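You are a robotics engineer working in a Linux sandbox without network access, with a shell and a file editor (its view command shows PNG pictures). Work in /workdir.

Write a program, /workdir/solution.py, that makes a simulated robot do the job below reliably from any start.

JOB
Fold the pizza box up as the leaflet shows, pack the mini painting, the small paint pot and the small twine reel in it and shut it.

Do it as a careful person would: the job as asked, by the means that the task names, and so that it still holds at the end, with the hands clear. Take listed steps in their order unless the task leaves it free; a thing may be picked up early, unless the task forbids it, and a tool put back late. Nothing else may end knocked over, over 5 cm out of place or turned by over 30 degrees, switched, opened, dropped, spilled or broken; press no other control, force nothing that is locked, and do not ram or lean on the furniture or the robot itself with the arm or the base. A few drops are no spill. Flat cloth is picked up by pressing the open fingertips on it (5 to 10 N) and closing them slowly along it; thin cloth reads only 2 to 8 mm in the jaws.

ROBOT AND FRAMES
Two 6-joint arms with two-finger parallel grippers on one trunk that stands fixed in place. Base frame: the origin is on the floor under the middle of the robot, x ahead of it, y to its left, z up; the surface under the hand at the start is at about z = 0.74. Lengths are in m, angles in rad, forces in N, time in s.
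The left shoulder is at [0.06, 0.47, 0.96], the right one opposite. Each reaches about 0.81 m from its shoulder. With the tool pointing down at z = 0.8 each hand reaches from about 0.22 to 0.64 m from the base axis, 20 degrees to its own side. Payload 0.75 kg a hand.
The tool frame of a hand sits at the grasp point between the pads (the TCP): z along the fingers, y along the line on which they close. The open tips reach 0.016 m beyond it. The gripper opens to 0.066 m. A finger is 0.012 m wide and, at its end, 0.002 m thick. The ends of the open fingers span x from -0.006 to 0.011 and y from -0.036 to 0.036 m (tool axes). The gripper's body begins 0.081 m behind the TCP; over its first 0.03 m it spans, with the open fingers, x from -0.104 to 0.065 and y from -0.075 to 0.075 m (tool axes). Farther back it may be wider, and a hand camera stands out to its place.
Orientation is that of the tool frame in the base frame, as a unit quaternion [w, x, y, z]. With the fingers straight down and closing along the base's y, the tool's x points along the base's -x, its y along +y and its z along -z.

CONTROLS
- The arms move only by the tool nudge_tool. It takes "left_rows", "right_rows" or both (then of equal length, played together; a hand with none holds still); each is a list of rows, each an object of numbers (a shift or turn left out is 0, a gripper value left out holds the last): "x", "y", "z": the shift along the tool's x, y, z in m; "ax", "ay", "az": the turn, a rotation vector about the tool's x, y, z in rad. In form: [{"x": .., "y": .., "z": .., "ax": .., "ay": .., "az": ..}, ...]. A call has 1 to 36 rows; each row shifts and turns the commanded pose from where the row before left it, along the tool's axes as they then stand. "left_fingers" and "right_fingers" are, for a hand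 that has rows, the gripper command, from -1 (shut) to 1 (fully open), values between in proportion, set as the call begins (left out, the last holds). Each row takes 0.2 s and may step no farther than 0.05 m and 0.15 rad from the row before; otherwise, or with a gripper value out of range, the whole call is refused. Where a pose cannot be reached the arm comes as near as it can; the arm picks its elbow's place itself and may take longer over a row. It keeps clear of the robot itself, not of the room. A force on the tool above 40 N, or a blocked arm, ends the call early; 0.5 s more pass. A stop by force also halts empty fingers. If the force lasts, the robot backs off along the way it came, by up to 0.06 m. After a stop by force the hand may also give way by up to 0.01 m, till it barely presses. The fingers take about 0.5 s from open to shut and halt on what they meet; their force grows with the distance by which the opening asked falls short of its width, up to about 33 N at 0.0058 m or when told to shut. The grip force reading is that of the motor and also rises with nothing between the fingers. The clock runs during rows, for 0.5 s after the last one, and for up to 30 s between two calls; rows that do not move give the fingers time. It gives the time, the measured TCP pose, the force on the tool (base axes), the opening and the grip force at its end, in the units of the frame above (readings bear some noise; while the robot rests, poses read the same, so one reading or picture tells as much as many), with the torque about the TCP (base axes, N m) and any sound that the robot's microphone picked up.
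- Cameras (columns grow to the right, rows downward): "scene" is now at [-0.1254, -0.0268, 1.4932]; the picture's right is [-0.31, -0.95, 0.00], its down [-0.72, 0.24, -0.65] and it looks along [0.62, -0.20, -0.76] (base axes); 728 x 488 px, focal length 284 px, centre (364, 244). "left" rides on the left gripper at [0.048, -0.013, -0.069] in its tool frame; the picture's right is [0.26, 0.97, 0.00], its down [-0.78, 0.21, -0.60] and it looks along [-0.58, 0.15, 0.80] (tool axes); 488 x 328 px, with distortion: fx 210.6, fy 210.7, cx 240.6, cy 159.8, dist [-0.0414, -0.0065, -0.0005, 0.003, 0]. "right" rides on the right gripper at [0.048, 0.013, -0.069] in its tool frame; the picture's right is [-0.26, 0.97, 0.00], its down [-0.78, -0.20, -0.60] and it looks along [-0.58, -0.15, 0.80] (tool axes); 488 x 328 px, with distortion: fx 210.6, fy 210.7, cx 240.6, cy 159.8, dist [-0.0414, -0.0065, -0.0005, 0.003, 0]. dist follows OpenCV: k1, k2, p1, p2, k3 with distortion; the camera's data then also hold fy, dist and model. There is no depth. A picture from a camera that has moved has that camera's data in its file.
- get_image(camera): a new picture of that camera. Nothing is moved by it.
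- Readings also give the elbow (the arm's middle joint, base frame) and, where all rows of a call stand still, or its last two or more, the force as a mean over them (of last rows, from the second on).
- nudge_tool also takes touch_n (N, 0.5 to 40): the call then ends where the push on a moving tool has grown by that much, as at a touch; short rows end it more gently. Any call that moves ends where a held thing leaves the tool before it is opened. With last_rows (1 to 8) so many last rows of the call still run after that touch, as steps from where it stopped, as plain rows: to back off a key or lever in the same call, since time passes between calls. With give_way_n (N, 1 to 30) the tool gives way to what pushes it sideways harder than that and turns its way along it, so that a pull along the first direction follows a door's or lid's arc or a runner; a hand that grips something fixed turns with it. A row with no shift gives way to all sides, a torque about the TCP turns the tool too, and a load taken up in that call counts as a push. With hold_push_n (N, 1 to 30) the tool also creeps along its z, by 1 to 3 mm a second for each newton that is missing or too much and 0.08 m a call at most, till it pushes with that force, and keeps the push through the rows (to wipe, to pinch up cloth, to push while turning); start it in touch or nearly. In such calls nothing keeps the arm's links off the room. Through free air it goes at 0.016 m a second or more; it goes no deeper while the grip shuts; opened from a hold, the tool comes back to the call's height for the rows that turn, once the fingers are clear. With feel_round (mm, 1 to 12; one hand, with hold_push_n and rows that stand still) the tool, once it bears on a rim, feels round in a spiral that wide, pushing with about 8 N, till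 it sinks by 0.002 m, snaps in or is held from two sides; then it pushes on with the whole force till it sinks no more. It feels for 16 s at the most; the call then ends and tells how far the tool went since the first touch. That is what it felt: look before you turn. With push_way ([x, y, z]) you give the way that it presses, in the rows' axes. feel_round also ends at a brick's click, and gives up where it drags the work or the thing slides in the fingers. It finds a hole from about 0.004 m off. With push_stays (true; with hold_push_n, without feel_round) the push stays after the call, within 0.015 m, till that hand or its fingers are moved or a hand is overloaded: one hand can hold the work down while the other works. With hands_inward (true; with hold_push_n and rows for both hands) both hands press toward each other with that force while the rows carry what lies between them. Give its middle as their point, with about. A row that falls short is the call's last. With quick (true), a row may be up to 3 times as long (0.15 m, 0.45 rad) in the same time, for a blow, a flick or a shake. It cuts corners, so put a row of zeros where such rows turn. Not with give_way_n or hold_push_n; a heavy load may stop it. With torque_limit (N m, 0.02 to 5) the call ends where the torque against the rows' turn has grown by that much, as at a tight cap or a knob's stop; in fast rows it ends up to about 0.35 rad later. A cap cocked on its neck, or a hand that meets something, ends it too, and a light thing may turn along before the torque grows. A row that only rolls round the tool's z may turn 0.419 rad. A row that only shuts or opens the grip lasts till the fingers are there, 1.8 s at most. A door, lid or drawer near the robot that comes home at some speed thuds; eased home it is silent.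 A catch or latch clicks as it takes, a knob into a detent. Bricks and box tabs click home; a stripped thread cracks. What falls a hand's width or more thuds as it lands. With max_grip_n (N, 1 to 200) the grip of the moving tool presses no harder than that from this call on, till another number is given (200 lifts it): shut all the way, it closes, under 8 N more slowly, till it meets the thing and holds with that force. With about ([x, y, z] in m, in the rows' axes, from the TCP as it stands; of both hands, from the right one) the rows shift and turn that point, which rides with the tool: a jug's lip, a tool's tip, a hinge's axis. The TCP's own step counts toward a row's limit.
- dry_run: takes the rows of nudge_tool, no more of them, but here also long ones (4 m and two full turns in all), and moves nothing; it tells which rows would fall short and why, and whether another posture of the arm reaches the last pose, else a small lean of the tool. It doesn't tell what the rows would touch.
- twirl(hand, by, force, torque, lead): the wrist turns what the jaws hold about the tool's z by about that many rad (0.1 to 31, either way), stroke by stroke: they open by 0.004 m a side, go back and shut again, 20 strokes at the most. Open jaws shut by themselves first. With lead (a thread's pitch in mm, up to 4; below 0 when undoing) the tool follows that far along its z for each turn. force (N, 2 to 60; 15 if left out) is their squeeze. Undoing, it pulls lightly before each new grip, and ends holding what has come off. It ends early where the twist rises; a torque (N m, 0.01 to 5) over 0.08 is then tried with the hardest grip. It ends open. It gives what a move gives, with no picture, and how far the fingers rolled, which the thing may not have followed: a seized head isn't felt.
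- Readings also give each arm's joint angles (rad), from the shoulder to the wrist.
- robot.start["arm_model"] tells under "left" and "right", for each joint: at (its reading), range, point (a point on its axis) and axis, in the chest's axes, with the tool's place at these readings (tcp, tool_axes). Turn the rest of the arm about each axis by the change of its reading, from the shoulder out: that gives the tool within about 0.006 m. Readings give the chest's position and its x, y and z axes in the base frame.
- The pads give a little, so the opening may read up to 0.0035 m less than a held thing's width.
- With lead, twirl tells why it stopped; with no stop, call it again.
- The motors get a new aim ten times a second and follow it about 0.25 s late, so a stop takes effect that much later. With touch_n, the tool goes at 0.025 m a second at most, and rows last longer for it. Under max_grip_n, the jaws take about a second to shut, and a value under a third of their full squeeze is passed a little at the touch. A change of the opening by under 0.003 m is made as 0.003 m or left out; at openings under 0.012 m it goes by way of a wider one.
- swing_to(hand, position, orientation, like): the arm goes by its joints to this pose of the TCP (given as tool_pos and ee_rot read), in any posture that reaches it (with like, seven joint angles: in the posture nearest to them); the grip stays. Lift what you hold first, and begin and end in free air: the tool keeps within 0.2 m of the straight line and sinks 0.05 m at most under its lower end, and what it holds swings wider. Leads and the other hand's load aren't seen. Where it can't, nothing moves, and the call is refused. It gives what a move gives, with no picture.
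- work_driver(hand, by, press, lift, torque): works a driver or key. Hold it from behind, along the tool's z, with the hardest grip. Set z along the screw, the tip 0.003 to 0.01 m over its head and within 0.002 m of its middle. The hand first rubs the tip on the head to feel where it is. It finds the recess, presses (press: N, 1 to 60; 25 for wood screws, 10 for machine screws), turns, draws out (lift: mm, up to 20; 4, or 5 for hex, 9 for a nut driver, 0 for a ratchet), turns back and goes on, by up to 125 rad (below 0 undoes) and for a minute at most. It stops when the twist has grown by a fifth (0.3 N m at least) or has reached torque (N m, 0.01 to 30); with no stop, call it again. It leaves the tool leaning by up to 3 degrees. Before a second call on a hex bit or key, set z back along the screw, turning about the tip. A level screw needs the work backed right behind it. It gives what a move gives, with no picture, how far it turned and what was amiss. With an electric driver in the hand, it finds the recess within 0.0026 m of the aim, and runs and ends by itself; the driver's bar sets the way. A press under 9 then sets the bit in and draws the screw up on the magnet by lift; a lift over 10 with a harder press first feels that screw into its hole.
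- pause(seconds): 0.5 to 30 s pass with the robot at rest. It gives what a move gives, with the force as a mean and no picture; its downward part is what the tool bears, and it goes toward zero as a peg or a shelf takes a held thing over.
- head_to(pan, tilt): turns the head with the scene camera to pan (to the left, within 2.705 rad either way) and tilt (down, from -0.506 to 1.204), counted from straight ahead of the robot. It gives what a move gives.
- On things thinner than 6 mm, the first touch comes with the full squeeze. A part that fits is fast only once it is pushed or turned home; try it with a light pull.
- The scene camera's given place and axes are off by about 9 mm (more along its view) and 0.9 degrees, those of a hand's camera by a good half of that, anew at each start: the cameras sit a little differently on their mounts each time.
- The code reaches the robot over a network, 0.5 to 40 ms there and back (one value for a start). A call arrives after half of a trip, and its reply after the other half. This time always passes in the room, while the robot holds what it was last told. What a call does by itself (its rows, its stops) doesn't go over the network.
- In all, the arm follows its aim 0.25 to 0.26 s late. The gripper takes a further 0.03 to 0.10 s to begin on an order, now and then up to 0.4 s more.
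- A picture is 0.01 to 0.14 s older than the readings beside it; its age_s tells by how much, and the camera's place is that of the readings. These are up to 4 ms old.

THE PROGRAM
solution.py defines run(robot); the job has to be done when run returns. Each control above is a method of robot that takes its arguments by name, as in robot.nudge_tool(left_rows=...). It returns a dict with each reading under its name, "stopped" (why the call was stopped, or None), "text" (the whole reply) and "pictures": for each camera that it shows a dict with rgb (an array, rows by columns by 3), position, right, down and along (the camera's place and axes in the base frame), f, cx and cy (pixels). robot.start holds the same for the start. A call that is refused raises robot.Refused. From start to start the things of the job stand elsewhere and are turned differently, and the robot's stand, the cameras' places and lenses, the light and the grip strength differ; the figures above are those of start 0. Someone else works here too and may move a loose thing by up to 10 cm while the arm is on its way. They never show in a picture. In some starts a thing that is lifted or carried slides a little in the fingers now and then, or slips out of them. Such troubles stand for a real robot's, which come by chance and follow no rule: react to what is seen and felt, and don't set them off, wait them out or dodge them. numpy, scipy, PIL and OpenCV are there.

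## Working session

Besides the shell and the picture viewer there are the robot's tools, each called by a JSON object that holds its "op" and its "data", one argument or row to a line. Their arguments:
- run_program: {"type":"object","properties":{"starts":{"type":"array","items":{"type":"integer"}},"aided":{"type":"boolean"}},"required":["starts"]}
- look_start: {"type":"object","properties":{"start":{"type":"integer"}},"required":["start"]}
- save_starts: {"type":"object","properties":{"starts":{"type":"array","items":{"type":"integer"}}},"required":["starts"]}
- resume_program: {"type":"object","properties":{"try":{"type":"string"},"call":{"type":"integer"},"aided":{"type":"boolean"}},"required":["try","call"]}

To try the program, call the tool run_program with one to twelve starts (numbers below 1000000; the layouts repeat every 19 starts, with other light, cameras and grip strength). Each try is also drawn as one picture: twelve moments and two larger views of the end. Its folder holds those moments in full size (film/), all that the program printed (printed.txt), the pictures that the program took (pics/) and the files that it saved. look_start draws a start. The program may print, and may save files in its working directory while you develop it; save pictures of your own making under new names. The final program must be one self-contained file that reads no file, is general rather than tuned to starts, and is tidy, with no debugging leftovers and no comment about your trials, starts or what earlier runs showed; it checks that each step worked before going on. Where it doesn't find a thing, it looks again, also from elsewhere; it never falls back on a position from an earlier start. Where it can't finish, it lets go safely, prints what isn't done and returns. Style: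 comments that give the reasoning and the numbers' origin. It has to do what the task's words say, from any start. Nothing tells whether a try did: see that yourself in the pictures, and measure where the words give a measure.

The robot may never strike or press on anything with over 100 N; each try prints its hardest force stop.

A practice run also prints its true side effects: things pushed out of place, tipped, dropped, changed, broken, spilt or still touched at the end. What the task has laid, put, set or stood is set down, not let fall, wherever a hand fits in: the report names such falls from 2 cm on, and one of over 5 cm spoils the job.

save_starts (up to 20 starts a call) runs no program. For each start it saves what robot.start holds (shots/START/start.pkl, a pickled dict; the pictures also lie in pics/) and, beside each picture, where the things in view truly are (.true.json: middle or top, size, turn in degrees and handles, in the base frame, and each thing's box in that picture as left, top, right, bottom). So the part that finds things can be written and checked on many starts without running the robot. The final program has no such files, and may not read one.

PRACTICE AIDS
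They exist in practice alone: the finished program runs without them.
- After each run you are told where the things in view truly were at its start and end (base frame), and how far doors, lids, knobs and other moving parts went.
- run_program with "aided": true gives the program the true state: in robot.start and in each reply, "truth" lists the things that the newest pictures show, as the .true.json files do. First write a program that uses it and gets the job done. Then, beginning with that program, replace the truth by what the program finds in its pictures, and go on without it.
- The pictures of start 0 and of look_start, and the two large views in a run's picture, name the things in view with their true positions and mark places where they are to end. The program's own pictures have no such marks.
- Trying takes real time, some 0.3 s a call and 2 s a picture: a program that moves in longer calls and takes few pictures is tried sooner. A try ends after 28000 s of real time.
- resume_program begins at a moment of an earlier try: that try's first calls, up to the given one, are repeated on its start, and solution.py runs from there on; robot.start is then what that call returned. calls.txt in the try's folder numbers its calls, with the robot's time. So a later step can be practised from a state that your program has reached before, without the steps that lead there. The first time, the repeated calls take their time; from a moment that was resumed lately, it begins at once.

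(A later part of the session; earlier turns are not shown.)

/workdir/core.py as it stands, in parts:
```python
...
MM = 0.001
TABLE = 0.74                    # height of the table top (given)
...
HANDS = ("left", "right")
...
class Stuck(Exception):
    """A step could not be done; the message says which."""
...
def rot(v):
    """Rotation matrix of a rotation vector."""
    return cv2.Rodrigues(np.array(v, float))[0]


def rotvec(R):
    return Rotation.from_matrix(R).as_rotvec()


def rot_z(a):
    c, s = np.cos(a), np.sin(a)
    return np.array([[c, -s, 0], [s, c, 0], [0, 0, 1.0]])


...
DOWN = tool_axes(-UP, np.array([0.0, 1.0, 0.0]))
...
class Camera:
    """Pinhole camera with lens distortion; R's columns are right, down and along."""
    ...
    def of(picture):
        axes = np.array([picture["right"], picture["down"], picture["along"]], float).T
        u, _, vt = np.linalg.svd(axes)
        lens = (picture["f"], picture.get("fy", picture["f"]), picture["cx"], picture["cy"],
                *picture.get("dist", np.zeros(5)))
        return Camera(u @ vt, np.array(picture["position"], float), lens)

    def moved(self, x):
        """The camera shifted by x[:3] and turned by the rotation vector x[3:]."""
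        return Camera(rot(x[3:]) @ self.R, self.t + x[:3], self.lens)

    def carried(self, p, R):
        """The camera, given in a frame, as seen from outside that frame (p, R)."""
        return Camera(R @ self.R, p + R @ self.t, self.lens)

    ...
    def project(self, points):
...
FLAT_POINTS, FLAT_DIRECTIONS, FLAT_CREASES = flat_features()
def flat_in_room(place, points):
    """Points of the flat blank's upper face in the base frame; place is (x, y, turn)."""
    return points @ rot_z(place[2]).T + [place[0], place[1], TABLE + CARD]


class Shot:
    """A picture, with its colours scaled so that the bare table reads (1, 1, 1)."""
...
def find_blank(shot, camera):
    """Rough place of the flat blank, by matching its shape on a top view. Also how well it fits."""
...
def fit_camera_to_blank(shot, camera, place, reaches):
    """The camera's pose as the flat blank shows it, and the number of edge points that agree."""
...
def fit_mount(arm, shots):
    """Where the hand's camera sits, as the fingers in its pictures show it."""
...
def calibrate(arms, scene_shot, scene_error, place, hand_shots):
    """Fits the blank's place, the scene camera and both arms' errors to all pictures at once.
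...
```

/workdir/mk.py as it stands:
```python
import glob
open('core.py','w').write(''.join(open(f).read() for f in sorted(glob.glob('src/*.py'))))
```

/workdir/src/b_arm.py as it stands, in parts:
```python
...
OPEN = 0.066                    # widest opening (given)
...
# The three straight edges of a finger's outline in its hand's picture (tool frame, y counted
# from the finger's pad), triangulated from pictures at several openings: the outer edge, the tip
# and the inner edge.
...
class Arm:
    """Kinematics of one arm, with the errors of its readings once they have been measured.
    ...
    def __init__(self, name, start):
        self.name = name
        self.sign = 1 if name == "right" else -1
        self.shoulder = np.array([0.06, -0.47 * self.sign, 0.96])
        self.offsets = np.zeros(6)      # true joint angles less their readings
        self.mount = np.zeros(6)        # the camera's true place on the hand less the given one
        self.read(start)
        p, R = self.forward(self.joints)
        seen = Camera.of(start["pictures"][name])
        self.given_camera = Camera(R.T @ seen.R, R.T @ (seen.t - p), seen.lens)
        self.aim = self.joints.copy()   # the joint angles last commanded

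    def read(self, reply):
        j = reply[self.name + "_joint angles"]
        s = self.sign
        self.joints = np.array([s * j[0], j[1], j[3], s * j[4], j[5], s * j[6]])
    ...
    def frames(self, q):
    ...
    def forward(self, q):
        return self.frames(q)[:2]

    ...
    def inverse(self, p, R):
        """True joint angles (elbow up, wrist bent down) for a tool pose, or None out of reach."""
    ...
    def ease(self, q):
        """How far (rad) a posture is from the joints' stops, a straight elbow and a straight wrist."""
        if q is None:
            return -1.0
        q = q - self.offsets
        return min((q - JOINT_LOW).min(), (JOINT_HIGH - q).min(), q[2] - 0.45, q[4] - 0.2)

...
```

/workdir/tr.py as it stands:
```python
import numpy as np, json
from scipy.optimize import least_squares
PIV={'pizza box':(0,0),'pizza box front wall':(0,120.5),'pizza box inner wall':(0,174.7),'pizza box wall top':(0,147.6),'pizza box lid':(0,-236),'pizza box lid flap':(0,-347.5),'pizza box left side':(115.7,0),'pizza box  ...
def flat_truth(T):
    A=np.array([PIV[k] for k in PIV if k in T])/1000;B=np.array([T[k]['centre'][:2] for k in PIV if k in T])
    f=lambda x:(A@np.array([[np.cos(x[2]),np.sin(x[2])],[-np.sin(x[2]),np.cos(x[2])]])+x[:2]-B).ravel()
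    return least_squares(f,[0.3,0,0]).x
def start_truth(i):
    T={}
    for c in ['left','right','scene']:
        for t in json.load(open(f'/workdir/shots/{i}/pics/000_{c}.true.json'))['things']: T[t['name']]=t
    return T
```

View /workdir/tmp/a.png

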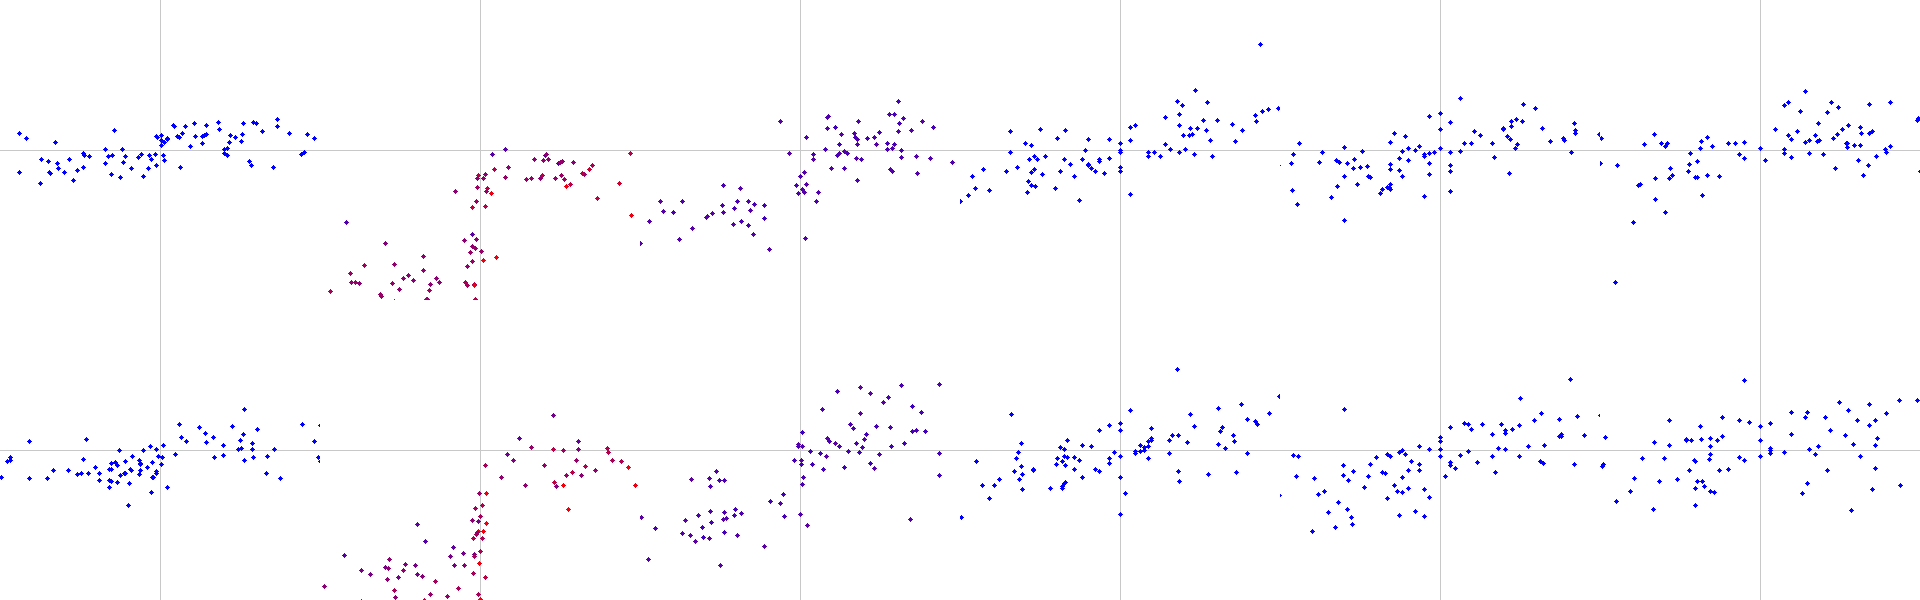

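```bash
cd /workdir; python3 - <<'EOF'
s=open('src/b_arm.py').read()
s=s.replace('''        self.aim = self.joints.copy()   # the joint angles last commanded
''','''        self.aim = self.joints.copy()   # the joint angles last commanded
        self.goal = self.joints.copy()  # the true joint angles last asked for
        self.heading = np.zeros(6)      # the way each joint last turned
        self.trim = np.zeros(6)         # lag seen beyond what lag() foretells
''')
s+='''
    def lag(self, q, heading):
        """By how much the command has to lead the joints, as measured over a few hundred moves.

        Friction holds each joint back by a fixed angle; shoulder and elbow also sag and rub
        more the more weight they carry."""
        p, _, _, pivots = self.frames(q)
        out = np.hypot(*(np.array([pivots[2], pivots[3], p]) - self.shoulder)[:, :2].T)
        load = out @ [6.9, 7.8, 3.4]    # N m at the shoulder, from the links' weights
        sag = np.array([0, -0.0028 * load, -0.0053, 0, -0.001, 0])
        rub = np.array([0.0024, 0.0055 + 0.0012 * load, 0.0072, 0.0033, 0.0037, 0.003])
        return sag + rub * heading


def hand_hull(width):
    """Points on the hand's outside (tool frame), from its given size and from side pictures."""
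    points = []
    for z, x0, x1, thick in ((16, -2, 8, 2.4), (-2, -9, 11, 10), (-20, -15, 15, 17.5), (-45, -20, 34, 24),
                             (-75, -20, 34, 24)):
        points += [(x, s * (width / MM / 2 + t), z) for x in (x0, x1) for s in (1, -1) for t in (0, thick)]
    points += itertools.product((-22, 22), (-75, -35, 35, 75), (-81, -111))     # rail
    points += itertools.product((-104, -65), (-25, 25), (-81, -135))            # housing at its back
    points += itertools.product((40, 65), (-25, 25), (-58, -85))                # camera
    points += itertools.product((-32, 32), (-32, 32), (-150, -190, -230))       # wrist
    return np.array(points) * MM


def between(start, end, step=0.02, turn=0.1):
    """Poses along a straight move, at most `step` m and `turn` rad apart, without the first."""
    (p0, R0), (p1, R1) = start, end
    way = rotvec(R1 @ R0.T)
    n = int(max(1, np.ceil(np.linalg.norm(p1 - p0) / step), np.ceil(np.linalg.norm(way) / turn)))
    return [(p0 + (p1 - p0) * i / n, rot(way * i / n) @ R0) for i in range(1, n + 1)]


class Hands:
    """Moves the true tools, by turning wished poses into rows for nudge_tool."""

    def __init__(self, robot):
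        self.robot = robot
        self.arms = {name: Arm(name, robot.start) for name in HANDS}
        self.heard = ""

    def note(self, reply):
        for arm in self.arms.values():
            arm.read(reply)
        self.heard += reply["text"]
        return reply

    def shot(self, name):
        picture = self.robot.get_image(camera=name)["pictures"][name]
        arm = self.arms.get(name)
        return Shot(name, picture, arm.joints.copy(), arm.width) if arm else Shot(name, picture)

    def swing(self, arm, p, R):
        """The one move to an absolute pose: afterwards the commanded pose is known exactly."""
        x, y, z, w = Rotation.from_matrix(R).as_quat()
        q = arm.inverse(p, R)
        like = [arm.sign * q[0], q[1], 0.0, q[2], arm.sign * q[3], q[4], arm.sign * q[5]]
        self.note(self.robot.swing_to(hand=arm.name, position=p.tolist(), orientation=[w, x, y, z],
                                      like=[float(a) for a in like]))
        arm.aim, arm.goal, arm.trim = q, arm.joints + arm.offsets, np.zeros(6)

    def rows(self, arm, postures):
        """Rows that take the true joints through the postures, one list for each posture."""
        p0, R0 = arm.forward(arm.aim)
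        groups = []
        for q in postures:
            turn = q - arm.goal
            arm.heading = np.where(np.abs(turn) > 0.0008, np.sign(turn), arm.heading)
            arm.trim *= np.exp(-np.abs(turn).max() / 0.5)       # what was seen holds only nearby
            arm.goal = q
            arm.aim = q - arm.offsets + arm.lag(q, arm.heading) + arm.trim
            groups.append([])
            for p, R in between((p0, R0), arm.forward(arm.aim), 0.048, 0.145):
                values = np.r_[R0.T @ (p - p0), rotvec(R0.T @ R)]
                groups[-1].append(dict(zip(("x", "y", "z", "ax", "ay", "az"), values.tolist())))
                p0, R0 = p, R
        return groups

    def play(self, postures, widths=None, **options):
        """Plays {arm: true postures} together, in step; widths are openings set at the start."""
        groups = {arm: self.rows(arm, qs) for arm, qs in postures.items()}
        rows = {arm: [] for arm in groups}
        for together in itertools.zip_longest(*groups.values(), fillvalue=[]):
            n = max(len(group) for group in together)
            for arm, group in zip(groups, together):
                rows[arm] += group + [{}] * (n - len(group))
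        count = len(next(iter(rows.values())))
        fingers = {arm.name + "_fingers": float(np.clip(2 * w / OPEN - 1, -1, 1))
                   for arm, w in (widths or {}).items()}
        for first in range(0, count, 36):
            part = {arm.name + "_rows": r[first:first + 36] for arm, r in rows.items()}
            reply = self.note(self.robot.nudge_tool(**part, **fingers, **options))
            if reply["stopped"]:
                # The command now lies about where the arm stands.
                for arm in groups:
                    arm.aim, arm.goal = arm.joints.copy(), arm.joints + arm.offsets
                    arm.trim, arm.heading = np.zeros(6), np.zeros(6)
                return False
        return True

    def postures(self, arm, poses, step=0.02, turn=0.1):
        """True postures along straight moves through the poses."""
        path, last = [], arm.forward(arm.goal)
        for pose in poses:
            path += between(last, pose, step, turn)
            last = pose
        postures = [arm.inverse(*pose) for pose in path]
        if any(q is None for q in postures):
            raise Stuck("the %s arm does not reach" % arm.name)
        return postures

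    def move(self, arm, poses, width=None, step=0.02, turn=0.1, **options):
        """Straight moves through the poses, `step` m and `turn` rad a row."""
        widths = None if width is None else {arm: width}
        return self.play({arm: self.postures(arm, poses, step, turn)}, widths, **options)

    def settle(self, arm, within=0.0008, tries=4):
        """Takes out what the hand still lacks of its goal. Only for a hand that touches nothing."""
        goal = arm.goal
        for _ in range(tries):
            if np.linalg.norm(arm.pose()[0] - arm.forward(goal)[0]) < within:
                break
            arm.goal = arm.joints + arm.offsets
            arm.trim = np.clip(arm.aim - arm.joints - arm.lag(goal, arm.heading), -0.012, 0.012)
            self.play({arm: [goal]})

    def grip(self, arm, width, **options):
        """Sets the opening and gives the fingers the second that they may need."""
        return self.play({arm: [arm.goal] * 3}, {arm: width}, **options)
'''
open('src/b_arm.py','w').write(s)
EOF
cat > src/e_job.py <<'EOF'


# ---------------------------------------------------------------- the job

PARK = {"left": np.array([0.28, 0.50, 1.03]), "right": np.array([0.28, -0.55, 1.03])}


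class Job(Hands):

    def survey_postures(self, arm, count):
        """Postures, as unlike as can be, from which the arm's camera sees much of the blank."""
        outline = flat_in_room(self.place, FLAT_POINTS[~FLAT_CREASES])
        found = []
        for turn, lean, way, x, y, z in itertools.product(
                np.radians(range(-120, 121, 60)), (0.15, 0.55), np.radians(range(0, 360, 60)),
                (0.31, 0.38), self.place[1] + np.array([-0.12, 0.04, 0.2]), (0.84, 0.9)):
            p = np.array([x, y, z])
            R = rot(lean * np.array([np.cos(way), np.sin(way), 0])) @ rot_z(turn) @ DOWN
            q = arm.inverse(p, R)
            hull = hand_hull(OPEN) @ R.T + p
            # The leaflet stands no nearer than x = 0.46 and leans back; the base plate ends at 0.2.
            clear = (hull[:, 0] < 0.44 + 0.3 * (hull[:, 2] - TABLE)).all() and hull[:, 0].min() > 0.22
            if arm.ease(q) < 0.1 or abs(q[3]) > 1.0 or not clear:
                continue
            camera = arm.given_camera.carried(p, R)
            at = camera.project(outline)
            # The fingers fill the picture's lower corners.
            seen = ((at > 10) & (at < (478, 150 + 120 * (np.abs(at[:, :1] - 240) < 70)))).all(1) \
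                if False else (at[:, 0] > 10) & (at[:, 0] < 478) & (at[:, 1] > 10) & (
                at[:, 1] < np.where(np.abs(at[:, 0] - 240) < 80, 310, 130))
            found.append((np.sum(seen / np.linalg.norm(outline - camera.t, axis=1)), q))
        found.sort(key=lambda entry: -entry[0])
        good = [q for _, q in found[:max(count * 4, len(found) // 4)]]
        chosen = good[:1]
        while len(chosen) < min(count, len(good)):
            chosen.append(max(good, key=lambda q: min(np.linalg.norm((q - c) * [2, 1, 1, 2, 2, 0.5])
                                                      for c in chosen)))
        return sorted(chosen, key=lambda q: q[5])

    def travel(self, arm, q, width=None):
        """By the joints to a posture in free air."""
        n = int(max(1, np.ceil(np.abs((q - arm.goal) / [1, 1, 1, 1.6, 1.6, 2]).max() / 0.06)))
        path = [arm.goal + (q - arm.goal) * i / n for i in range(1, n + 1)]
        return self.play({arm: path + [q]}, None if width is None else {arm: width})

    def survey(self):
        """Finds the blank, and measures on it the errors of the cameras and the joint readings."""
        for arm in self.arms.values():
            self.swing(arm, PARK[arm.name], DOWN)
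        above = self.shot("scene")
        self.place, _ = find_blank(above, above.given)
        camera, _ = fit_camera_to_blank(above, above.given, self.place, (6, 3, 2))
        self.scene_error = np.r_[camera.t - above.given.t, rotvec(camera.R @ above.given.R.T)]
        views = []
        for arm in (self.arms["right"], self.arms["left"]):
            shots = []
            for q in self.survey_postures(arm, 7):
                self.travel(arm, q)
                shots.append(self.shot(arm.name))
            self.travel(arm, arm.inverse(PARK[arm.name], DOWN))
            arm.mount = fit_mount(arm, shots)
            for shot in shots:
                camera = arm.camera(shot.joints)
                fits = [fit_camera_to_blank(shot, camera.moved(np.r_[0, 0, 0, 0, 0, turn]), self.place,
                                            (30, 16, 8, 4, 2)) for turn in (0, -0.07, 0.07)]
                camera, agree = max(fits, key=lambda fit: fit[1])
                print(arm.name, agree, end="; ")
                if agree > 80:
                    views.append((shot, (camera, self.place)))
        self.scene_error, self.place, error = calibrate(self.arms, above, self.scene_error, self.place, views)
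        for arm in self.arms.values():
            arm.goal = arm.joints + arm.offsets
        print("calibrated", error)
EOF
python3 - <<'EOF'
s=open('/workdir/src/e_job.py').read()
a=s.index('            seen = ((at > 10)');b=s.index('            found.append((np.sum')
s=s[:a]+'''            lowest = np.where(np.abs(at[:, 0] - 240) < 80, 310, 130)
            seen = (at > 10).all(1) & (at[:, 0] < 478) & (at[:, 1] < lowest)
'''+s[b:]
open('/workdir/src/e_job.py','w').write(s)
EOF
cat > harness.py <<'EOF'
"""dev helpers: call counting, checkpoints, truth printing"""
import pickle, os, numpy as np, cv2
from core import *
np.set_printoptions(precision=1,suppress=True,linewidth=200)
class Spy:
    def __init__(s,robot,n=0): s.r=robot; s.n=n; s.start=robot.start; s.Refused=robot.Refused; s.truth={t['name']:t for t in robot.start.get('truth',[])}; s.fresh={}; s.pics=[]
    def __getattr__(s,k):
        def f(**kw):
            s.n+=1
            r=getattr(s.r,k)(**kw); s.last=r
            if k=='get_image':
                s.fresh={t['name']:t for t in r.get('truth',[])}; s.truth.update(s.fresh)
            if r['stopped']: print('   [%d] STOPPED'%s.n,r['stopped'])
            for l in r['text'].split('\n'):
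                if any(w in l.lower() for w in ('sound','click','thud','hear','short','slip','left the')): print('   [%d]'%s.n,l[:200])
            return r
        return f
def save(job,name):
    r=job.robot; job.robot=None
    pickle.dump((r.n,job.__dict__),open(f'ck_{name}.pkl','wb')); job.robot=r
    print('CHECKPOINT',name,'call',r.n)
def load(robot,path,cls=None):
    n,d=pickle.load(open('/workdir/runs/'+path+'.pkl','rb'))
    j=(cls or Job).__new__(cls or Job); j.__dict__.update(d); j.robot=Spy(robot,n); return j
SHORT={'left side':'fS','right side':'nS','left front ear':'fFE','right front ear':'nFE','left back ear':'fBE','right back ear':'nBE','front wall':'F','wall top':'T','inner wall':'I','back wall':'B','lid':'L','left lid wing':'fW','right lid wing':'nW','lid flap':'P'}
def state(job,tag='',cam='scene',keep=True):
    r=job.robot.get_image(camera=cam); T=job.robot.fresh
    s=' '.join('%s=%.0f'%(v,T['pizza box '+k]['now']) for k,v in SHORT.items() if 'pizza box '+k in T and abs(T['pizza box '+k]['now'])>0.9)
    b=T.get('pizza box')
    print(f'[{job.robot.n}]',tag,'|',s,'|',(b['centre'],(b['yaw']+360)%360-180,b['tilt']) if b else '')
    if keep: keep_pic(job,r['pictures'][cam],tag,cam)
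    return T
def keep_pic(job,p,tag,cam):
    im=p['rgb'][...,::-1].copy()
    if cam=='scene':
        c=Camera.of(p).project(np.array([job.place[0],job.place[1]-0.05,0.79])); k=p['f']*0.4
        M=np.array([[k/244,0,c[0]-k],[0,k/244,c[1]-k*328/488]])
        im=cv2.warpAffine(im,M,(488,328),flags=cv2.INTER_CUBIC|cv2.WARP_INVERSE_MAP)
    else: im=im[::-1,::-1].copy()
    cv2.putText(im,tag,(4,16),0,0.55,(0,0,255),2)
    job.robot.pics.append(im); P=job.robot.pics[-16:]; w=4 if len(P)>6 else 3
    P=P+[im*0]*(-len(P)%w)
    cv2.imwrite('sheet.png',np.vstack([np.hstack(P[i:i+w]) for i in range(0,len(P),w)]))
EOF
cat > solution.py <<'EOF'
import sys; sys.path.insert(0,'/workdir')
from harness import *
from tr import flat_truth
def run(robot):
    j=Job(Spy(robot)); j.survey()
    print((j.place-flat_truth(j.robot.truth))*[1e3,1e3,57.3],j.scene_error*[1e3,1e3,1e3,57,57,57])
    for a in j.arms.values(): print(np.degrees(a.offsets),a.mount*[1e3,1e3,1e3,57,57,57])
    save(j,'cal')
    rng=np.random.default_rng(0)
    a=j.arms['right']
    j.travel(a,a.inverse(np.array([0.35,-0.2,0.85]),DOWN))
    for i in range(8):
        p=np.array([0.35,-0.2,0.85])+rng.uniform(-0.04,0.04,3)
        j.move(a,[(p,DOWN)]); e=[(a.pose()[0]-p)*1e3]
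        for k in range(3):
            j.settle(a,tries=1); e.append((a.pose()[0]-p)*1e3)
        print(*e)
EOF
python3 mk.py
```

```text
(no output)
```

{"op": "run_program", "data": {
  "starts": [12],
  "aided": true
}}

```text
start 12: the program ran to its end; ended at 106 s after 61 calls; force stops 0; side effects: none; picture: runs/008_start12/film.png
truly, at the start (base frame, m): pizza box middle [0.368, -0.109, 0.741], turned 165.0 degrees; mini painting middle [0.455, 0.193, 0.752], turned -92.0 degrees; pizza box inside top [0.367, -0.11, 0.743], turned 165.0 degrees; small paint pot middle [0.365, 0.197, 0.754], turned -92.0 degrees; small twine reel middle [0.288, 0.199, 0.754], turned -92.0 degrees; pizza box right side middle [0.256, -0.079, 0.741], turned to 0.0 degrees (shut 90.0, open 0.0); pizza box right front ear middle [0.287, 0.039, 0.741], turned to -0.0 degrees (shut 90.0, open 0.0); pizza box front wall middle [0.399, 0.008, 0.741], turned to -0.0 degrees (shut 90.0, open 0.0); pizza box right back ear middle [0.226, -0.196, 0.741], turned to 0.0 degrees (shut 90.0, open 0.0); pizza box wall top middle [0.406, 0.034, 0.741], turned to -0.0 degrees (shut 90.0, open 0.0); pizza box inner wall middle [0.412, 0.06, 0.741], turned to 0.0 degrees (shut 90.0, open 0.0); pizza box back wall middle [0.337, -0.226, 0.741], turned to -0.0 degrees (shut 90.0, open 0.0); pizza box left side middle [0.48, -0.138, 0.741], turned to 0.0 degrees (shut 90.0, open 0.0); pizza box left front ear middle [0.511, -0.02, 0.741], turned to -0.0 degrees (shut 90.0, open 0.0); pizza box left back ear middle [0.449, -0.255, 0.741], turned to 0.0 degrees (shut 90.0, open 0.0); kit tray middle [0.375, 0.196, 0.745], turned -92.0 degrees
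truly, at the end (base frame, m): pizza box middle [0.368, -0.109, 0.741], turned 165.0 degrees; mini painting middle [0.455, 0.193, 0.752], turned -92.0 degrees; pizza box inside top [0.367, -0.11, 0.743], turned 165.0 degrees; small paint pot middle [0.365, 0.197, 0.754], turned -92.0 degrees; small twine reel middle [0.288, 0.199, 0.754], turned -92.0 degrees; pizza box back wall middle [0.337, -0.226, 0.741], turned to -0.0 degrees (shut 90.0, open 0.0); pizza box right back ear middle [0.226, -0.196, 0.741], turned to 0.0 degrees (shut 90.0, open 0.0); pizza box right side middle [0.256, -0.079, 0.741], turned to 0.0 degrees (shut 90.0, open 0.0); pizza box left back ear middle [0.449, -0.255, 0.741], turned to 0.0 degrees (shut 90.0, open 0.0); pizza box lid middle [0.308, -0.337, 0.741], turned to 0.0 degrees (shut 90.0, open 0.0); pizza box left side middle [0.48, -0.138, 0.741], turned to 0.0 degrees (shut 90.0, open 0.0); pizza box right lid wing middle [0.204, -0.313, 0.741], turned to 0.0 degrees (shut 90.0, open 0.0); pizza box left lid wing middle [0.409, -0.367, 0.741], turned to 0.0 degrees (shut 90.0, open 0.0); pizza box front wall middle [0.399, 0.008, 0.741], turned to -0.0 degrees (shut 90.0, open 0.0); pizza box right front ear middle [0.287, 0.039, 0.741], turned to -0.0 degrees (shut 90.0, open 0.0); pizza box wall top middle [0.406, 0.034, 0.741], turned to -0.0 degrees (shut 90.0, open 0.0)
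truly, parts that move: pizza box right side turns from 90 (shut) to 0 (open) degrees: 0 at the start, 0 to 0 on the way, 0 at the end; pizza box right front ear turns from 90 (shut) to 0 (open) degrees: -0 at the start, -0 to -0 on the way, -0 at the end; pizza box front wall turns from 90 (shut) to 0 (open) degrees: -0 at the start, -0 to -0 on the way, -0 at the end; pizza box right back ear turns from 90 (shut) to 0 (open) degrees: 0 at the start, 0 to 0 on the way, 0 at the end; pizza box wall top turns from 90 (shut) to 0 (open) degrees: -0 at the start, -0 to -0 on the way, -0 at the end; pizza box inner wall turns from 90 (shut) to 0 (open) degrees: 0 at the start, 0 to 0 on the way, 0 at the end; pizza box back wall turns from 90 (shut) to 0 (open) degrees: -0 at the start, -0 to -0 on the way, -0 at the end; pizza box left side turns from 90 (shut) to 0 (open) degrees: 0 at the start, 0 to 0 on the way, 0 at the end
right 413; right 284; right 354; right 458; right 166; right 378; right 310; left 359; left 356; left 454; left 543; left 409; left 459; left 534; calibrated 0.11093874891263167
[-1.3  1.8  0.4] [ 5.2 -0.3 13.4  0.4 -0.  -0.4]
[ 1.  -0.3  0.3 -1.   1.9  0.7] [ 1.9 -1.6  4.1 -0.2 -0.1  0.3]
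[-0.9 -0.3  0.1  3.2  0.1 -1.8] [-1.1 -1.9  1.9  0.2  0.2  0.5]
CHECKPOINT cal call 34
[0.8 1.  0. ] [ 0.   0.9 -0.5] [-1.2 -0.5  0.1] [ 0.6 -0.2  0.3]
[ 0.  -1.  -1.1] [-0.2  1.   1. ] [ 0.7 -0.1 -0.5] [-0.9 -0.3  0.4]
[-0.3  0.2  0.7] [-0.3  0.2  0.7] [-0.3  0.2  0.7] [-0.3  0.2  0.7]
[-0.6  0.4  0.2] [-0.6  0.4  0.2] [-0.6  0.4  0.2] [-0.6  0.4  0.2]
[ 0.8 -0.7 -0.2] [-0.5 -0.6 -0.5] [-1.2  1.8 -0.3] [ 0.4  0.3 -0.5]
[ 0.8 -1.2  1.3] [ 0.8  0.7 -0.3] [-0.5 -0.9 -0.3] [0.1 0.2 0.8]
[0.8 1.5 0.2] [-1.3 -1.  -1.3] [0.8 0.5 0.6] [ 0.5 -0.9  1.2]
[-1.9 -0.5 -0.1] [-1.   0.2  0. ] [ 0.   0.8 -0.3] [ 1.2 -0.4 -0.2]
```

```bash
cd /workdir && ls && cat src/a_base.py src/b_arm.py
```

```text
__pycache__
bl.py
bl2.py
core.py
dev.py
harness.py
mk.py
pics
rig.py
runs
shots
solution.py
src
start0
t1.py
t2.py
t3.py
t4.py
t5.py
t6.py
t7.py
t8.py
tmp
tr.py
import itertools

import cv2
import numpy as np
from scipy.ndimage import map_coordinates
from scipy.optimize import least_squares
from scipy.spatial.transform import Rotation

MM = 0.001
TABLE = 0.74                    # height of the table top (given)
CARD = 0.003                    # thickness of the card
HANDS = ("left", "right")
UP = np.array([0.0, 0.0, 1.0])


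class Stuck(Exception):
    """A step could not be done; the message says which."""


# ---------------------------------------------------------------- geometry

def unit(v):
    v = np.asarray(v, float)
    return v / (np.linalg.norm(v, axis=-1, keepdims=True) + 1e-12)


def rot(v):
    """Rotation matrix of a rotation vector."""
    return cv2.Rodrigues(np.array(v, float))[0]


def rotvec(R):
    return Rotation.from_matrix(R).as_rotvec()


def rot_z(a):
    c, s = np.cos(a), np.sin(a)
    return np.array([[c, -s, 0], [s, c, 0], [0, 0, 1.0]])


def rot_y(a):
    c, s = np.cos(a), np.sin(a)
    return np.array([[c, 0, s], [0, 1.0, 0], [-s, 0, c]])


def wrap(a):
    return (a + np.pi) % (2 * np.pi) - np.pi


def sind(a):
    return np.sin(np.radians(a))


def cosd(a):
    return np.cos(np.radians(a))


def tool_axes(along, closing):
    """Orientation of a tool whose fingers point `along` and close on `closing`."""
    z = unit(along)
    y = unit(closing - z * np.dot(closing, z))
    return np.column_stack([np.cross(y, z), y, z])


DOWN = tool_axes(-UP, np.array([0.0, 1.0, 0.0]))


# ---------------------------------------------------------------- cameras

class Camera:
    """Pinhole camera with lens distortion; R's columns are right, down and along."""

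    def __init__(self, R, t, lens):
        self.R, self.t, self.lens = R, t, lens

    @staticmethod
    def of(picture):
        axes = np.array([picture["right"], picture["down"], picture["along"]], float).T
        u, _, vt = np.linalg.svd(axes)
        lens = (picture["f"], picture.get("fy", picture["f"]), picture["cx"], picture["cy"],
                *picture.get("dist", np.zeros(5)))
        return Camera(u @ vt, np.array(picture["position"], float), lens)

    def moved(self, x):
        """The camera shifted by x[:3] and turned by the rotation vector x[3:]."""
        return Camera(rot(x[3:]) @ self.R, self.t + x[:3], self.lens)

    def carried(self, p, R):
        """The camera, given in a frame, as seen from outside that frame (p, R)."""
        return Camera(R @ self.R, p + R @ self.t, self.lens)

    def depth(self, points):
        return (points - self.t) @ self.R[:, 2]

    def project(self, points):
        fx, fy, cx, cy, k1, k2, p1, p2, k3 = self.lens
        q = (np.asarray(points, float) - self.t) @ self.R
        z = np.maximum(q[..., 2], 1e-3)
        x, y = q[..., 0] / z, q[..., 1] / z
        r2 = np.minimum(x * x + y * y, 3.0)     # beyond this the lens polynomial folds back
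        g = 1 + r2 * (k1 + r2 * (k2 + r2 * k3))
        return np.stack([fx * (x * g + 2 * p1 * x * y + p2 * (r2 + 2 * x * x)) + cx,
                         fy * (y * g + 2 * p2 * x * y + p1 * (r2 + 2 * y * y)) + cy], -1)

    def rays(self, pixels):
        fx, fy, cx, cy = self.lens[:4]
        K = np.array([[fx, 0, cx], [0, fy, cy], [0, 0, 1.0]])
        pixels = np.asarray(pixels, float).reshape(-1, 1, 2)
        xy = cv2.undistortPoints(pixels, K, np.array(self.lens[4:], float))[:, 0]
        return np.column_stack([xy, np.ones(len(xy))]) @ self.R.T

    def on_level(self, pixels, z):
        """Where the pixels' rays meet the level plane at height z."""
        d = self.rays(pixels)
        return self.t + d * ((z - self.t[2]) / np.minimum(d[:, 2], -1e-3))[:, None]


def level_view(image, camera, xs, ys, z):
    """The picture resampled on the grid xs (rows) by ys (columns) at height z; NaN off the picture."""
    X, Y = np.meshgrid(xs, ys, indexing="ij")
    at = camera.project(np.stack([X, Y, np.full_like(X, z)], -1)).astype(np.float32)
    return cv2.remap(image.astype(np.float32), at[..., 0], at[..., 1], cv2.INTER_LINEAR,
                     borderMode=cv2.BORDER_CONSTANT, borderValue=(np.nan,) * 3)


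def profiles(image, at, tangent, normal, steps):
    """Image values across edges: one row an edge point, averaged over 3 px along the edge."""
    xy = at[:, None] + normal[:, None] * steps[None, :, None]
    return sum(map_coordinates(image, [xy[..., 1] + k * tangent[:, 1:], xy[..., 0] + k * tangent[:, :1]],
                               order=1, mode="nearest") for k in (-1, 0, 1)) / 3


def peaks(score, steps):
    """Place (to a fraction of a step) and height of each row's highest true peak."""
    inner = score[:, 1:-1]
    is_peak = (inner >= score[:, :-2]) & (inner >= score[:, 2:]) & (score[:, :-2] > 0) & (score[:, 2:] > 0)
    heights = np.where(is_peak, inner, 0)
    i = heights.argmax(1) + 1
    rows = np.arange(len(i))
    a, b, c = score[rows, i - 1], score[rows, i], score[rows, i + 1]
    fraction = np.clip(0.5 * (a - c) / np.minimum(a - 2 * b + c, -1e-9), -1, 1)
    return steps[i] + fraction * (steps[1] - steps[0]), heights[rows, i - 1]


# ---------------------------------------------------------------- the arms

# Link lengths and joint ranges, read off robot.start["arm_model"] with all joints turned to 0.
UPPER_ARM = np.array([0.0595, 0.0, 0.3])
FOREARM = 0.3
WRIST_TO_TCP = 0.1997
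JOINT_LOW = np.array([-3.054, -1.815, 0.035, -3.054, -1.832, -3.054])
JOINT_HIGH = np.array([3.054, 1.221, 3.106, 3.054, 2.199, 3.054])
OPEN = 0.066                    # widest opening (given)
TIP = np.array([0.0027, 0.0, 0.016])    # middle of the fingertips in the tool frame

# The three straight edges of a finger's outline in its hand's picture (tool frame, y counted
# from the finger's pad), triangulated from pictures at several openings: the outer edge, the tip
# and the inner edge.
FINGER_EDGES = np.array([[[14.88, 17.51, -20.0], [7.54, 2.41, 15.86]],
                         [[7.54, 0.10, 15.86], [-2.18, 0.10, 15.89]],
                         [[-2.18, 0.10, 15.89], [-14.98, 3.60, -20.0]]]) * MM


def finger_outline(width):
    """Points on both fingers' outlines, their edges' directions and the fingers' sides."""
    points, directions, sides = [], [], []
    for side in (1, -1):
        mirror = np.array([1, side, 1])
        for (a, b), n in zip(FINGER_EDGES, (10, 6, 10)):
            for s in np.linspace(0.15, 0.85, n):
                points.append((a + (b - a) * s) * mirror + [0, side * width / 2, 0])
                directions.append(unit(b - a) * mirror)
                sides.append(side)
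    return np.array(points), np.array(directions), np.array(sides)


class Arm:
    """Kinematics of one arm, with the errors of its readings once they have been measured.

    Joints are counted waist, shoulder, elbow, forearm roll, wrist pitch, tool roll, all
    right-handed (the left arm's readings count its rolls the other way round)."""

    def __init__(self, name, start):
        self.name = name
        self.sign = 1 if name == "right" else -1
        self.shoulder = np.array([0.06, -0.47 * self.sign, 0.96])
        self.offsets = np.zeros(6)      # true joint angles less their readings
        self.mount = np.zeros(6)        # the camera's true place on the hand less the given one
        self.read(start)
        p, R = self.forward(self.joints)
        seen = Camera.of(start["pictures"][name])
        self.given_camera = Camera(R.T @ seen.R, R.T @ (seen.t - p), seen.lens)
        self.aim = self.joints.copy()   # the joint angles last commanded
        self.goal = self.joints.copy()  # the true joint angles last asked for
        self.heading = np.zeros(6)      # the way each joint last turned
        self.trim = np.zeros(6)         # lag seen beyond what lag() foretells

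    def read(self, reply):
        j = reply[self.name + "_joint angles"]
        s = self.sign
        self.joints = np.array([s * j[0], j[1], j[3], s * j[4], j[5], s * j[6]])
        # The position is read five times finer than the joints' rounding gives it: use that.
        missing = np.array(reply[self.name + "_tool_pos"]) - self.forward(self.joints)[0]
        self.joints[:3] += np.linalg.lstsq(self.jacobian(self.joints)[:, :3], missing, rcond=0.05)[0]
        self.width = reply[self.name + "_width"]

    def frames(self, q):
        waist = rot_z(q[0])
        upper = waist @ rot_y(q[1])
        fore = upper @ rot_y(q[2])
        elbow = self.shoulder + upper @ UPPER_ARM
        wrist = elbow + fore[:, 2] * FOREARM
        rolled = fore @ rot_z(q[3])
        hand = rolled @ rot_y(q[4]) @ rot_z(q[5])
        axes = np.array([UP, waist[:, 1], waist[:, 1], fore[:, 2], rolled[:, 1], hand[:, 2]])
        pivots = np.array([self.shoulder, self.shoulder, elbow, wrist, wrist, wrist])
        return wrist + hand[:, 2] * WRIST_TO_TCP, hand, axes, pivots

    def forward(self, q):
        return self.frames(q)[:2]

    def jacobian(self, q):
        p, _, axes, pivots = self.frames(q)
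        return np.cross(axes, p - pivots).T

    def inverse(self, p, R):
        """True joint angles (elbow up, wrist bent down) for a tool pose, or None out of reach."""
        w = p - R[:, 2] * WRIST_TO_TCP - self.shoulder
        a, b = np.linalg.norm(UPPER_ARM), FOREARM
        cosine = (w @ w - a * a - b * b) / (2 * a * b)
        if abs(cosine) >= 1:
            return None
        bend = np.arccos(cosine)
        crank = np.arctan2(UPPER_ARM[0], UPPER_ARM[2])
        waist = np.arctan2(w[1], w[0])
        shoulder = (np.arctan2(np.hypot(w[0], w[1]), w[2])
                    - np.arctan2(b * np.sin(bend), a + b * np.cos(bend)) - crank)
        elbow = bend + crank
        M = (rot_z(waist) @ rot_y(shoulder + elbow)).T @ R
        return np.array([waist, shoulder, elbow, np.arctan2(M[1, 2], M[0, 2]),
                         np.arccos(np.clip(M[2, 2], -1, 1)), np.arctan2(M[2, 1], -M[2, 0])])

    def ease(self, q):
        """How far (rad) a posture is from the joints' stops, a straight elbow and a straight wrist."""
        if q is None:
            return -1.0
        q = q - self.offsets
        return min((q - JOINT_LOW).min(), (JOINT_HIGH - q).min(), q[2] - 0.45, q[4] - 0.2)

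    def pose(self):
        """Where the tool truly is."""
        return self.forward(self.joints + self.offsets)

    def camera(self, joints):
        return self.given_camera.moved(self.mount).carried(*self.forward(joints + self.offsets))

    def lag(self, q, heading):
        """By how much the command has to lead the joints, as measured over a few hundred moves.

        Friction holds each joint back by a fixed angle; shoulder and elbow also sag and rub
        more the more weight they carry."""
        p, _, _, pivots = self.frames(q)
        out = np.hypot(*(np.array([pivots[2], pivots[3], p]) - self.shoulder)[:, :2].T)
        load = out @ [6.9, 7.8, 3.4]    # N m at the shoulder, from the links' weights
        sag = np.array([0, -0.0028 * load, -0.0053, 0, -0.001, 0])
        rub = np.array([0.0024, 0.0055 + 0.0012 * load, 0.0072, 0.0033, 0.0037, 0.003])
        return sag + rub * heading


def hand_hull(width):
    """Points on the hand's outside (tool frame), from its given size and from side pictures."""
    points = []
    for z, x0, x1, thick in ((16, -2, 8, 2.4), (-2, -9, 11, 10), (-20, -15, 15, 17.5), (-45, -20, 34, 24),
                             (-75, -20, 34, 24)):
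        points += [(x, s * (width / MM / 2 + t), z) for x in (x0, x1) for s in (1, -1) for t in (0, thick)]
    points += itertools.product((-22, 22), (-75, -35, 35, 75), (-81, -111))     # rail
    points += itertools.product((-104, -65), (-25, 25), (-81, -135))            # housing at its back
    points += itertools.product((40, 65), (-25, 25), (-58, -85))                # camera
    points += itertools.product((-32, 32), (-32, 32), (-150, -190, -230))       # wrist
    return np.array(points) * MM


def between(start, end, step=0.02, turn=0.1):
    """Poses along a straight move, at most `step` m and `turn` rad apart, without the first."""
    (p0, R0), (p1, R1) = start, end
    way = rotvec(R1 @ R0.T)
    n = int(max(1, np.ceil(np.linalg.norm(p1 - p0) / step), np.ceil(np.linalg.norm(way) / turn)))
    return [(p0 + (p1 - p0) * i / n, rot(way * i / n) @ R0) for i in range(1, n + 1)]


class Hands:
    """Moves the true tools, by turning wished poses into rows for nudge_tool."""

    def __init__(self, robot):
        self.robot = robot
        self.arms = {name: Arm(name, robot.start) for name in HANDS}
        self.heard = ""

    def note(self, reply):
        for arm in self.arms.values():
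            arm.read(reply)
        self.heard += reply["text"]
        return reply

    def shot(self, name):
        picture = self.robot.get_image(camera=name)["pictures"][name]
        arm = self.arms.get(name)
        return Shot(name, picture, arm.joints.copy(), arm.width) if arm else Shot(name, picture)

    def swing(self, arm, p, R):
        """The one move to an absolute pose: afterwards the commanded pose is known exactly."""
        x, y, z, w = Rotation.from_matrix(R).as_quat()
        q = arm.inverse(p, R)
        like = [arm.sign * q[0], q[1], 0.0, q[2], arm.sign * q[3], q[4], arm.sign * q[5]]
        self.note(self.robot.swing_to(hand=arm.name, position=p.tolist(), orientation=[w, x, y, z],
                                      like=[float(a) for a in like]))
        arm.aim, arm.goal, arm.trim = q, arm.joints + arm.offsets, np.zeros(6)

    def rows(self, arm, postures):
        """Rows that take the true joints through the postures, one list for each posture."""
        p0, R0 = arm.forward(arm.aim)
        groups = []
        for q in postures:
            turn = q - arm.goal
            arm.heading = np.where(np.abs(turn) > 0.0008, np.sign(turn), arm.heading)
            arm.trim *= np.exp(-np.abs(turn).max() / 0.5)       # what was seen holds only nearby
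            arm.goal = q
            arm.aim = q - arm.offsets + arm.lag(q, arm.heading) + arm.trim
            groups.append([])
            for p, R in between((p0, R0), arm.forward(arm.aim), 0.048, 0.145):
                values = np.r_[R0.T @ (p - p0), rotvec(R0.T @ R)]
                groups[-1].append(dict(zip(("x", "y", "z", "ax", "ay", "az"), values.tolist())))
                p0, R0 = p, R
        return groups

    def play(self, postures, widths=None, **options):
        """Plays {arm: true postures} together, in step; widths are openings set at the start."""
        groups = {arm: self.rows(arm, qs) for arm, qs in postures.items()}
        rows = {arm: [] for arm in groups}
        for together in itertools.zip_longest(*groups.values(), fillvalue=[]):
            n = max(len(group) for group in together)
            for arm, group in zip(groups, together):
                rows[arm] += group + [{}] * (n - len(group))
        count = len(next(iter(rows.values())))
        fingers = {arm.name + "_fingers": float(np.clip(2 * w / OPEN - 1, -1, 1))
                   for arm, w in (widths or {}).items()}
        for first in range(0, count, 36):
            part = {arm.name + "_rows": r[first:first + 36] for arm, r in rows.items()}
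            reply = self.note(self.robot.nudge_tool(**part, **fingers, **options))
            if reply["stopped"]:
                # The command now lies about where the arm stands.
                for arm in groups:
                    arm.aim, arm.goal = arm.joints.copy(), arm.joints + arm.offsets
                    arm.trim, arm.heading = np.zeros(6), np.zeros(6)
                return False
        return True

    def postures(self, arm, poses, step=0.02, turn=0.1):
        """True postures along straight moves through the poses."""
        path, last = [], arm.forward(arm.goal)
        for pose in poses:
            path += between(last, pose, step, turn)
            last = pose
        postures = [arm.inverse(*pose) for pose in path]
        if any(q is None for q in postures):
            raise Stuck("the %s arm does not reach" % arm.name)
        return postures

    def move(self, arm, poses, width=None, step=0.02, turn=0.1, **options):
        """Straight moves through the poses, `step` m and `turn` rad a row."""
        widths = None if width is None else {arm: width}
        return self.play({arm: self.postures(arm, poses, step, turn)}, widths, **options)

    def settle(self, arm, within=0.0008, tries=4):
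        """Takes out what the hand still lacks of its goal. Only for a hand that touches nothing."""
        goal = arm.goal
        for _ in range(tries):
            if np.linalg.norm(arm.pose()[0] - arm.forward(goal)[0]) < within:
                break
            arm.goal = arm.joints + arm.offsets
            arm.trim = np.clip(arm.aim - arm.joints - arm.lag(goal, arm.heading), -0.012, 0.012)
            self.play({arm: [goal]})

    def grip(self, arm, width, **options):
        """Sets the opening and gives the fingers the second that they may need."""
        return self.play({arm: [arm.goal] * 3}, {arm: width}, **options)
```

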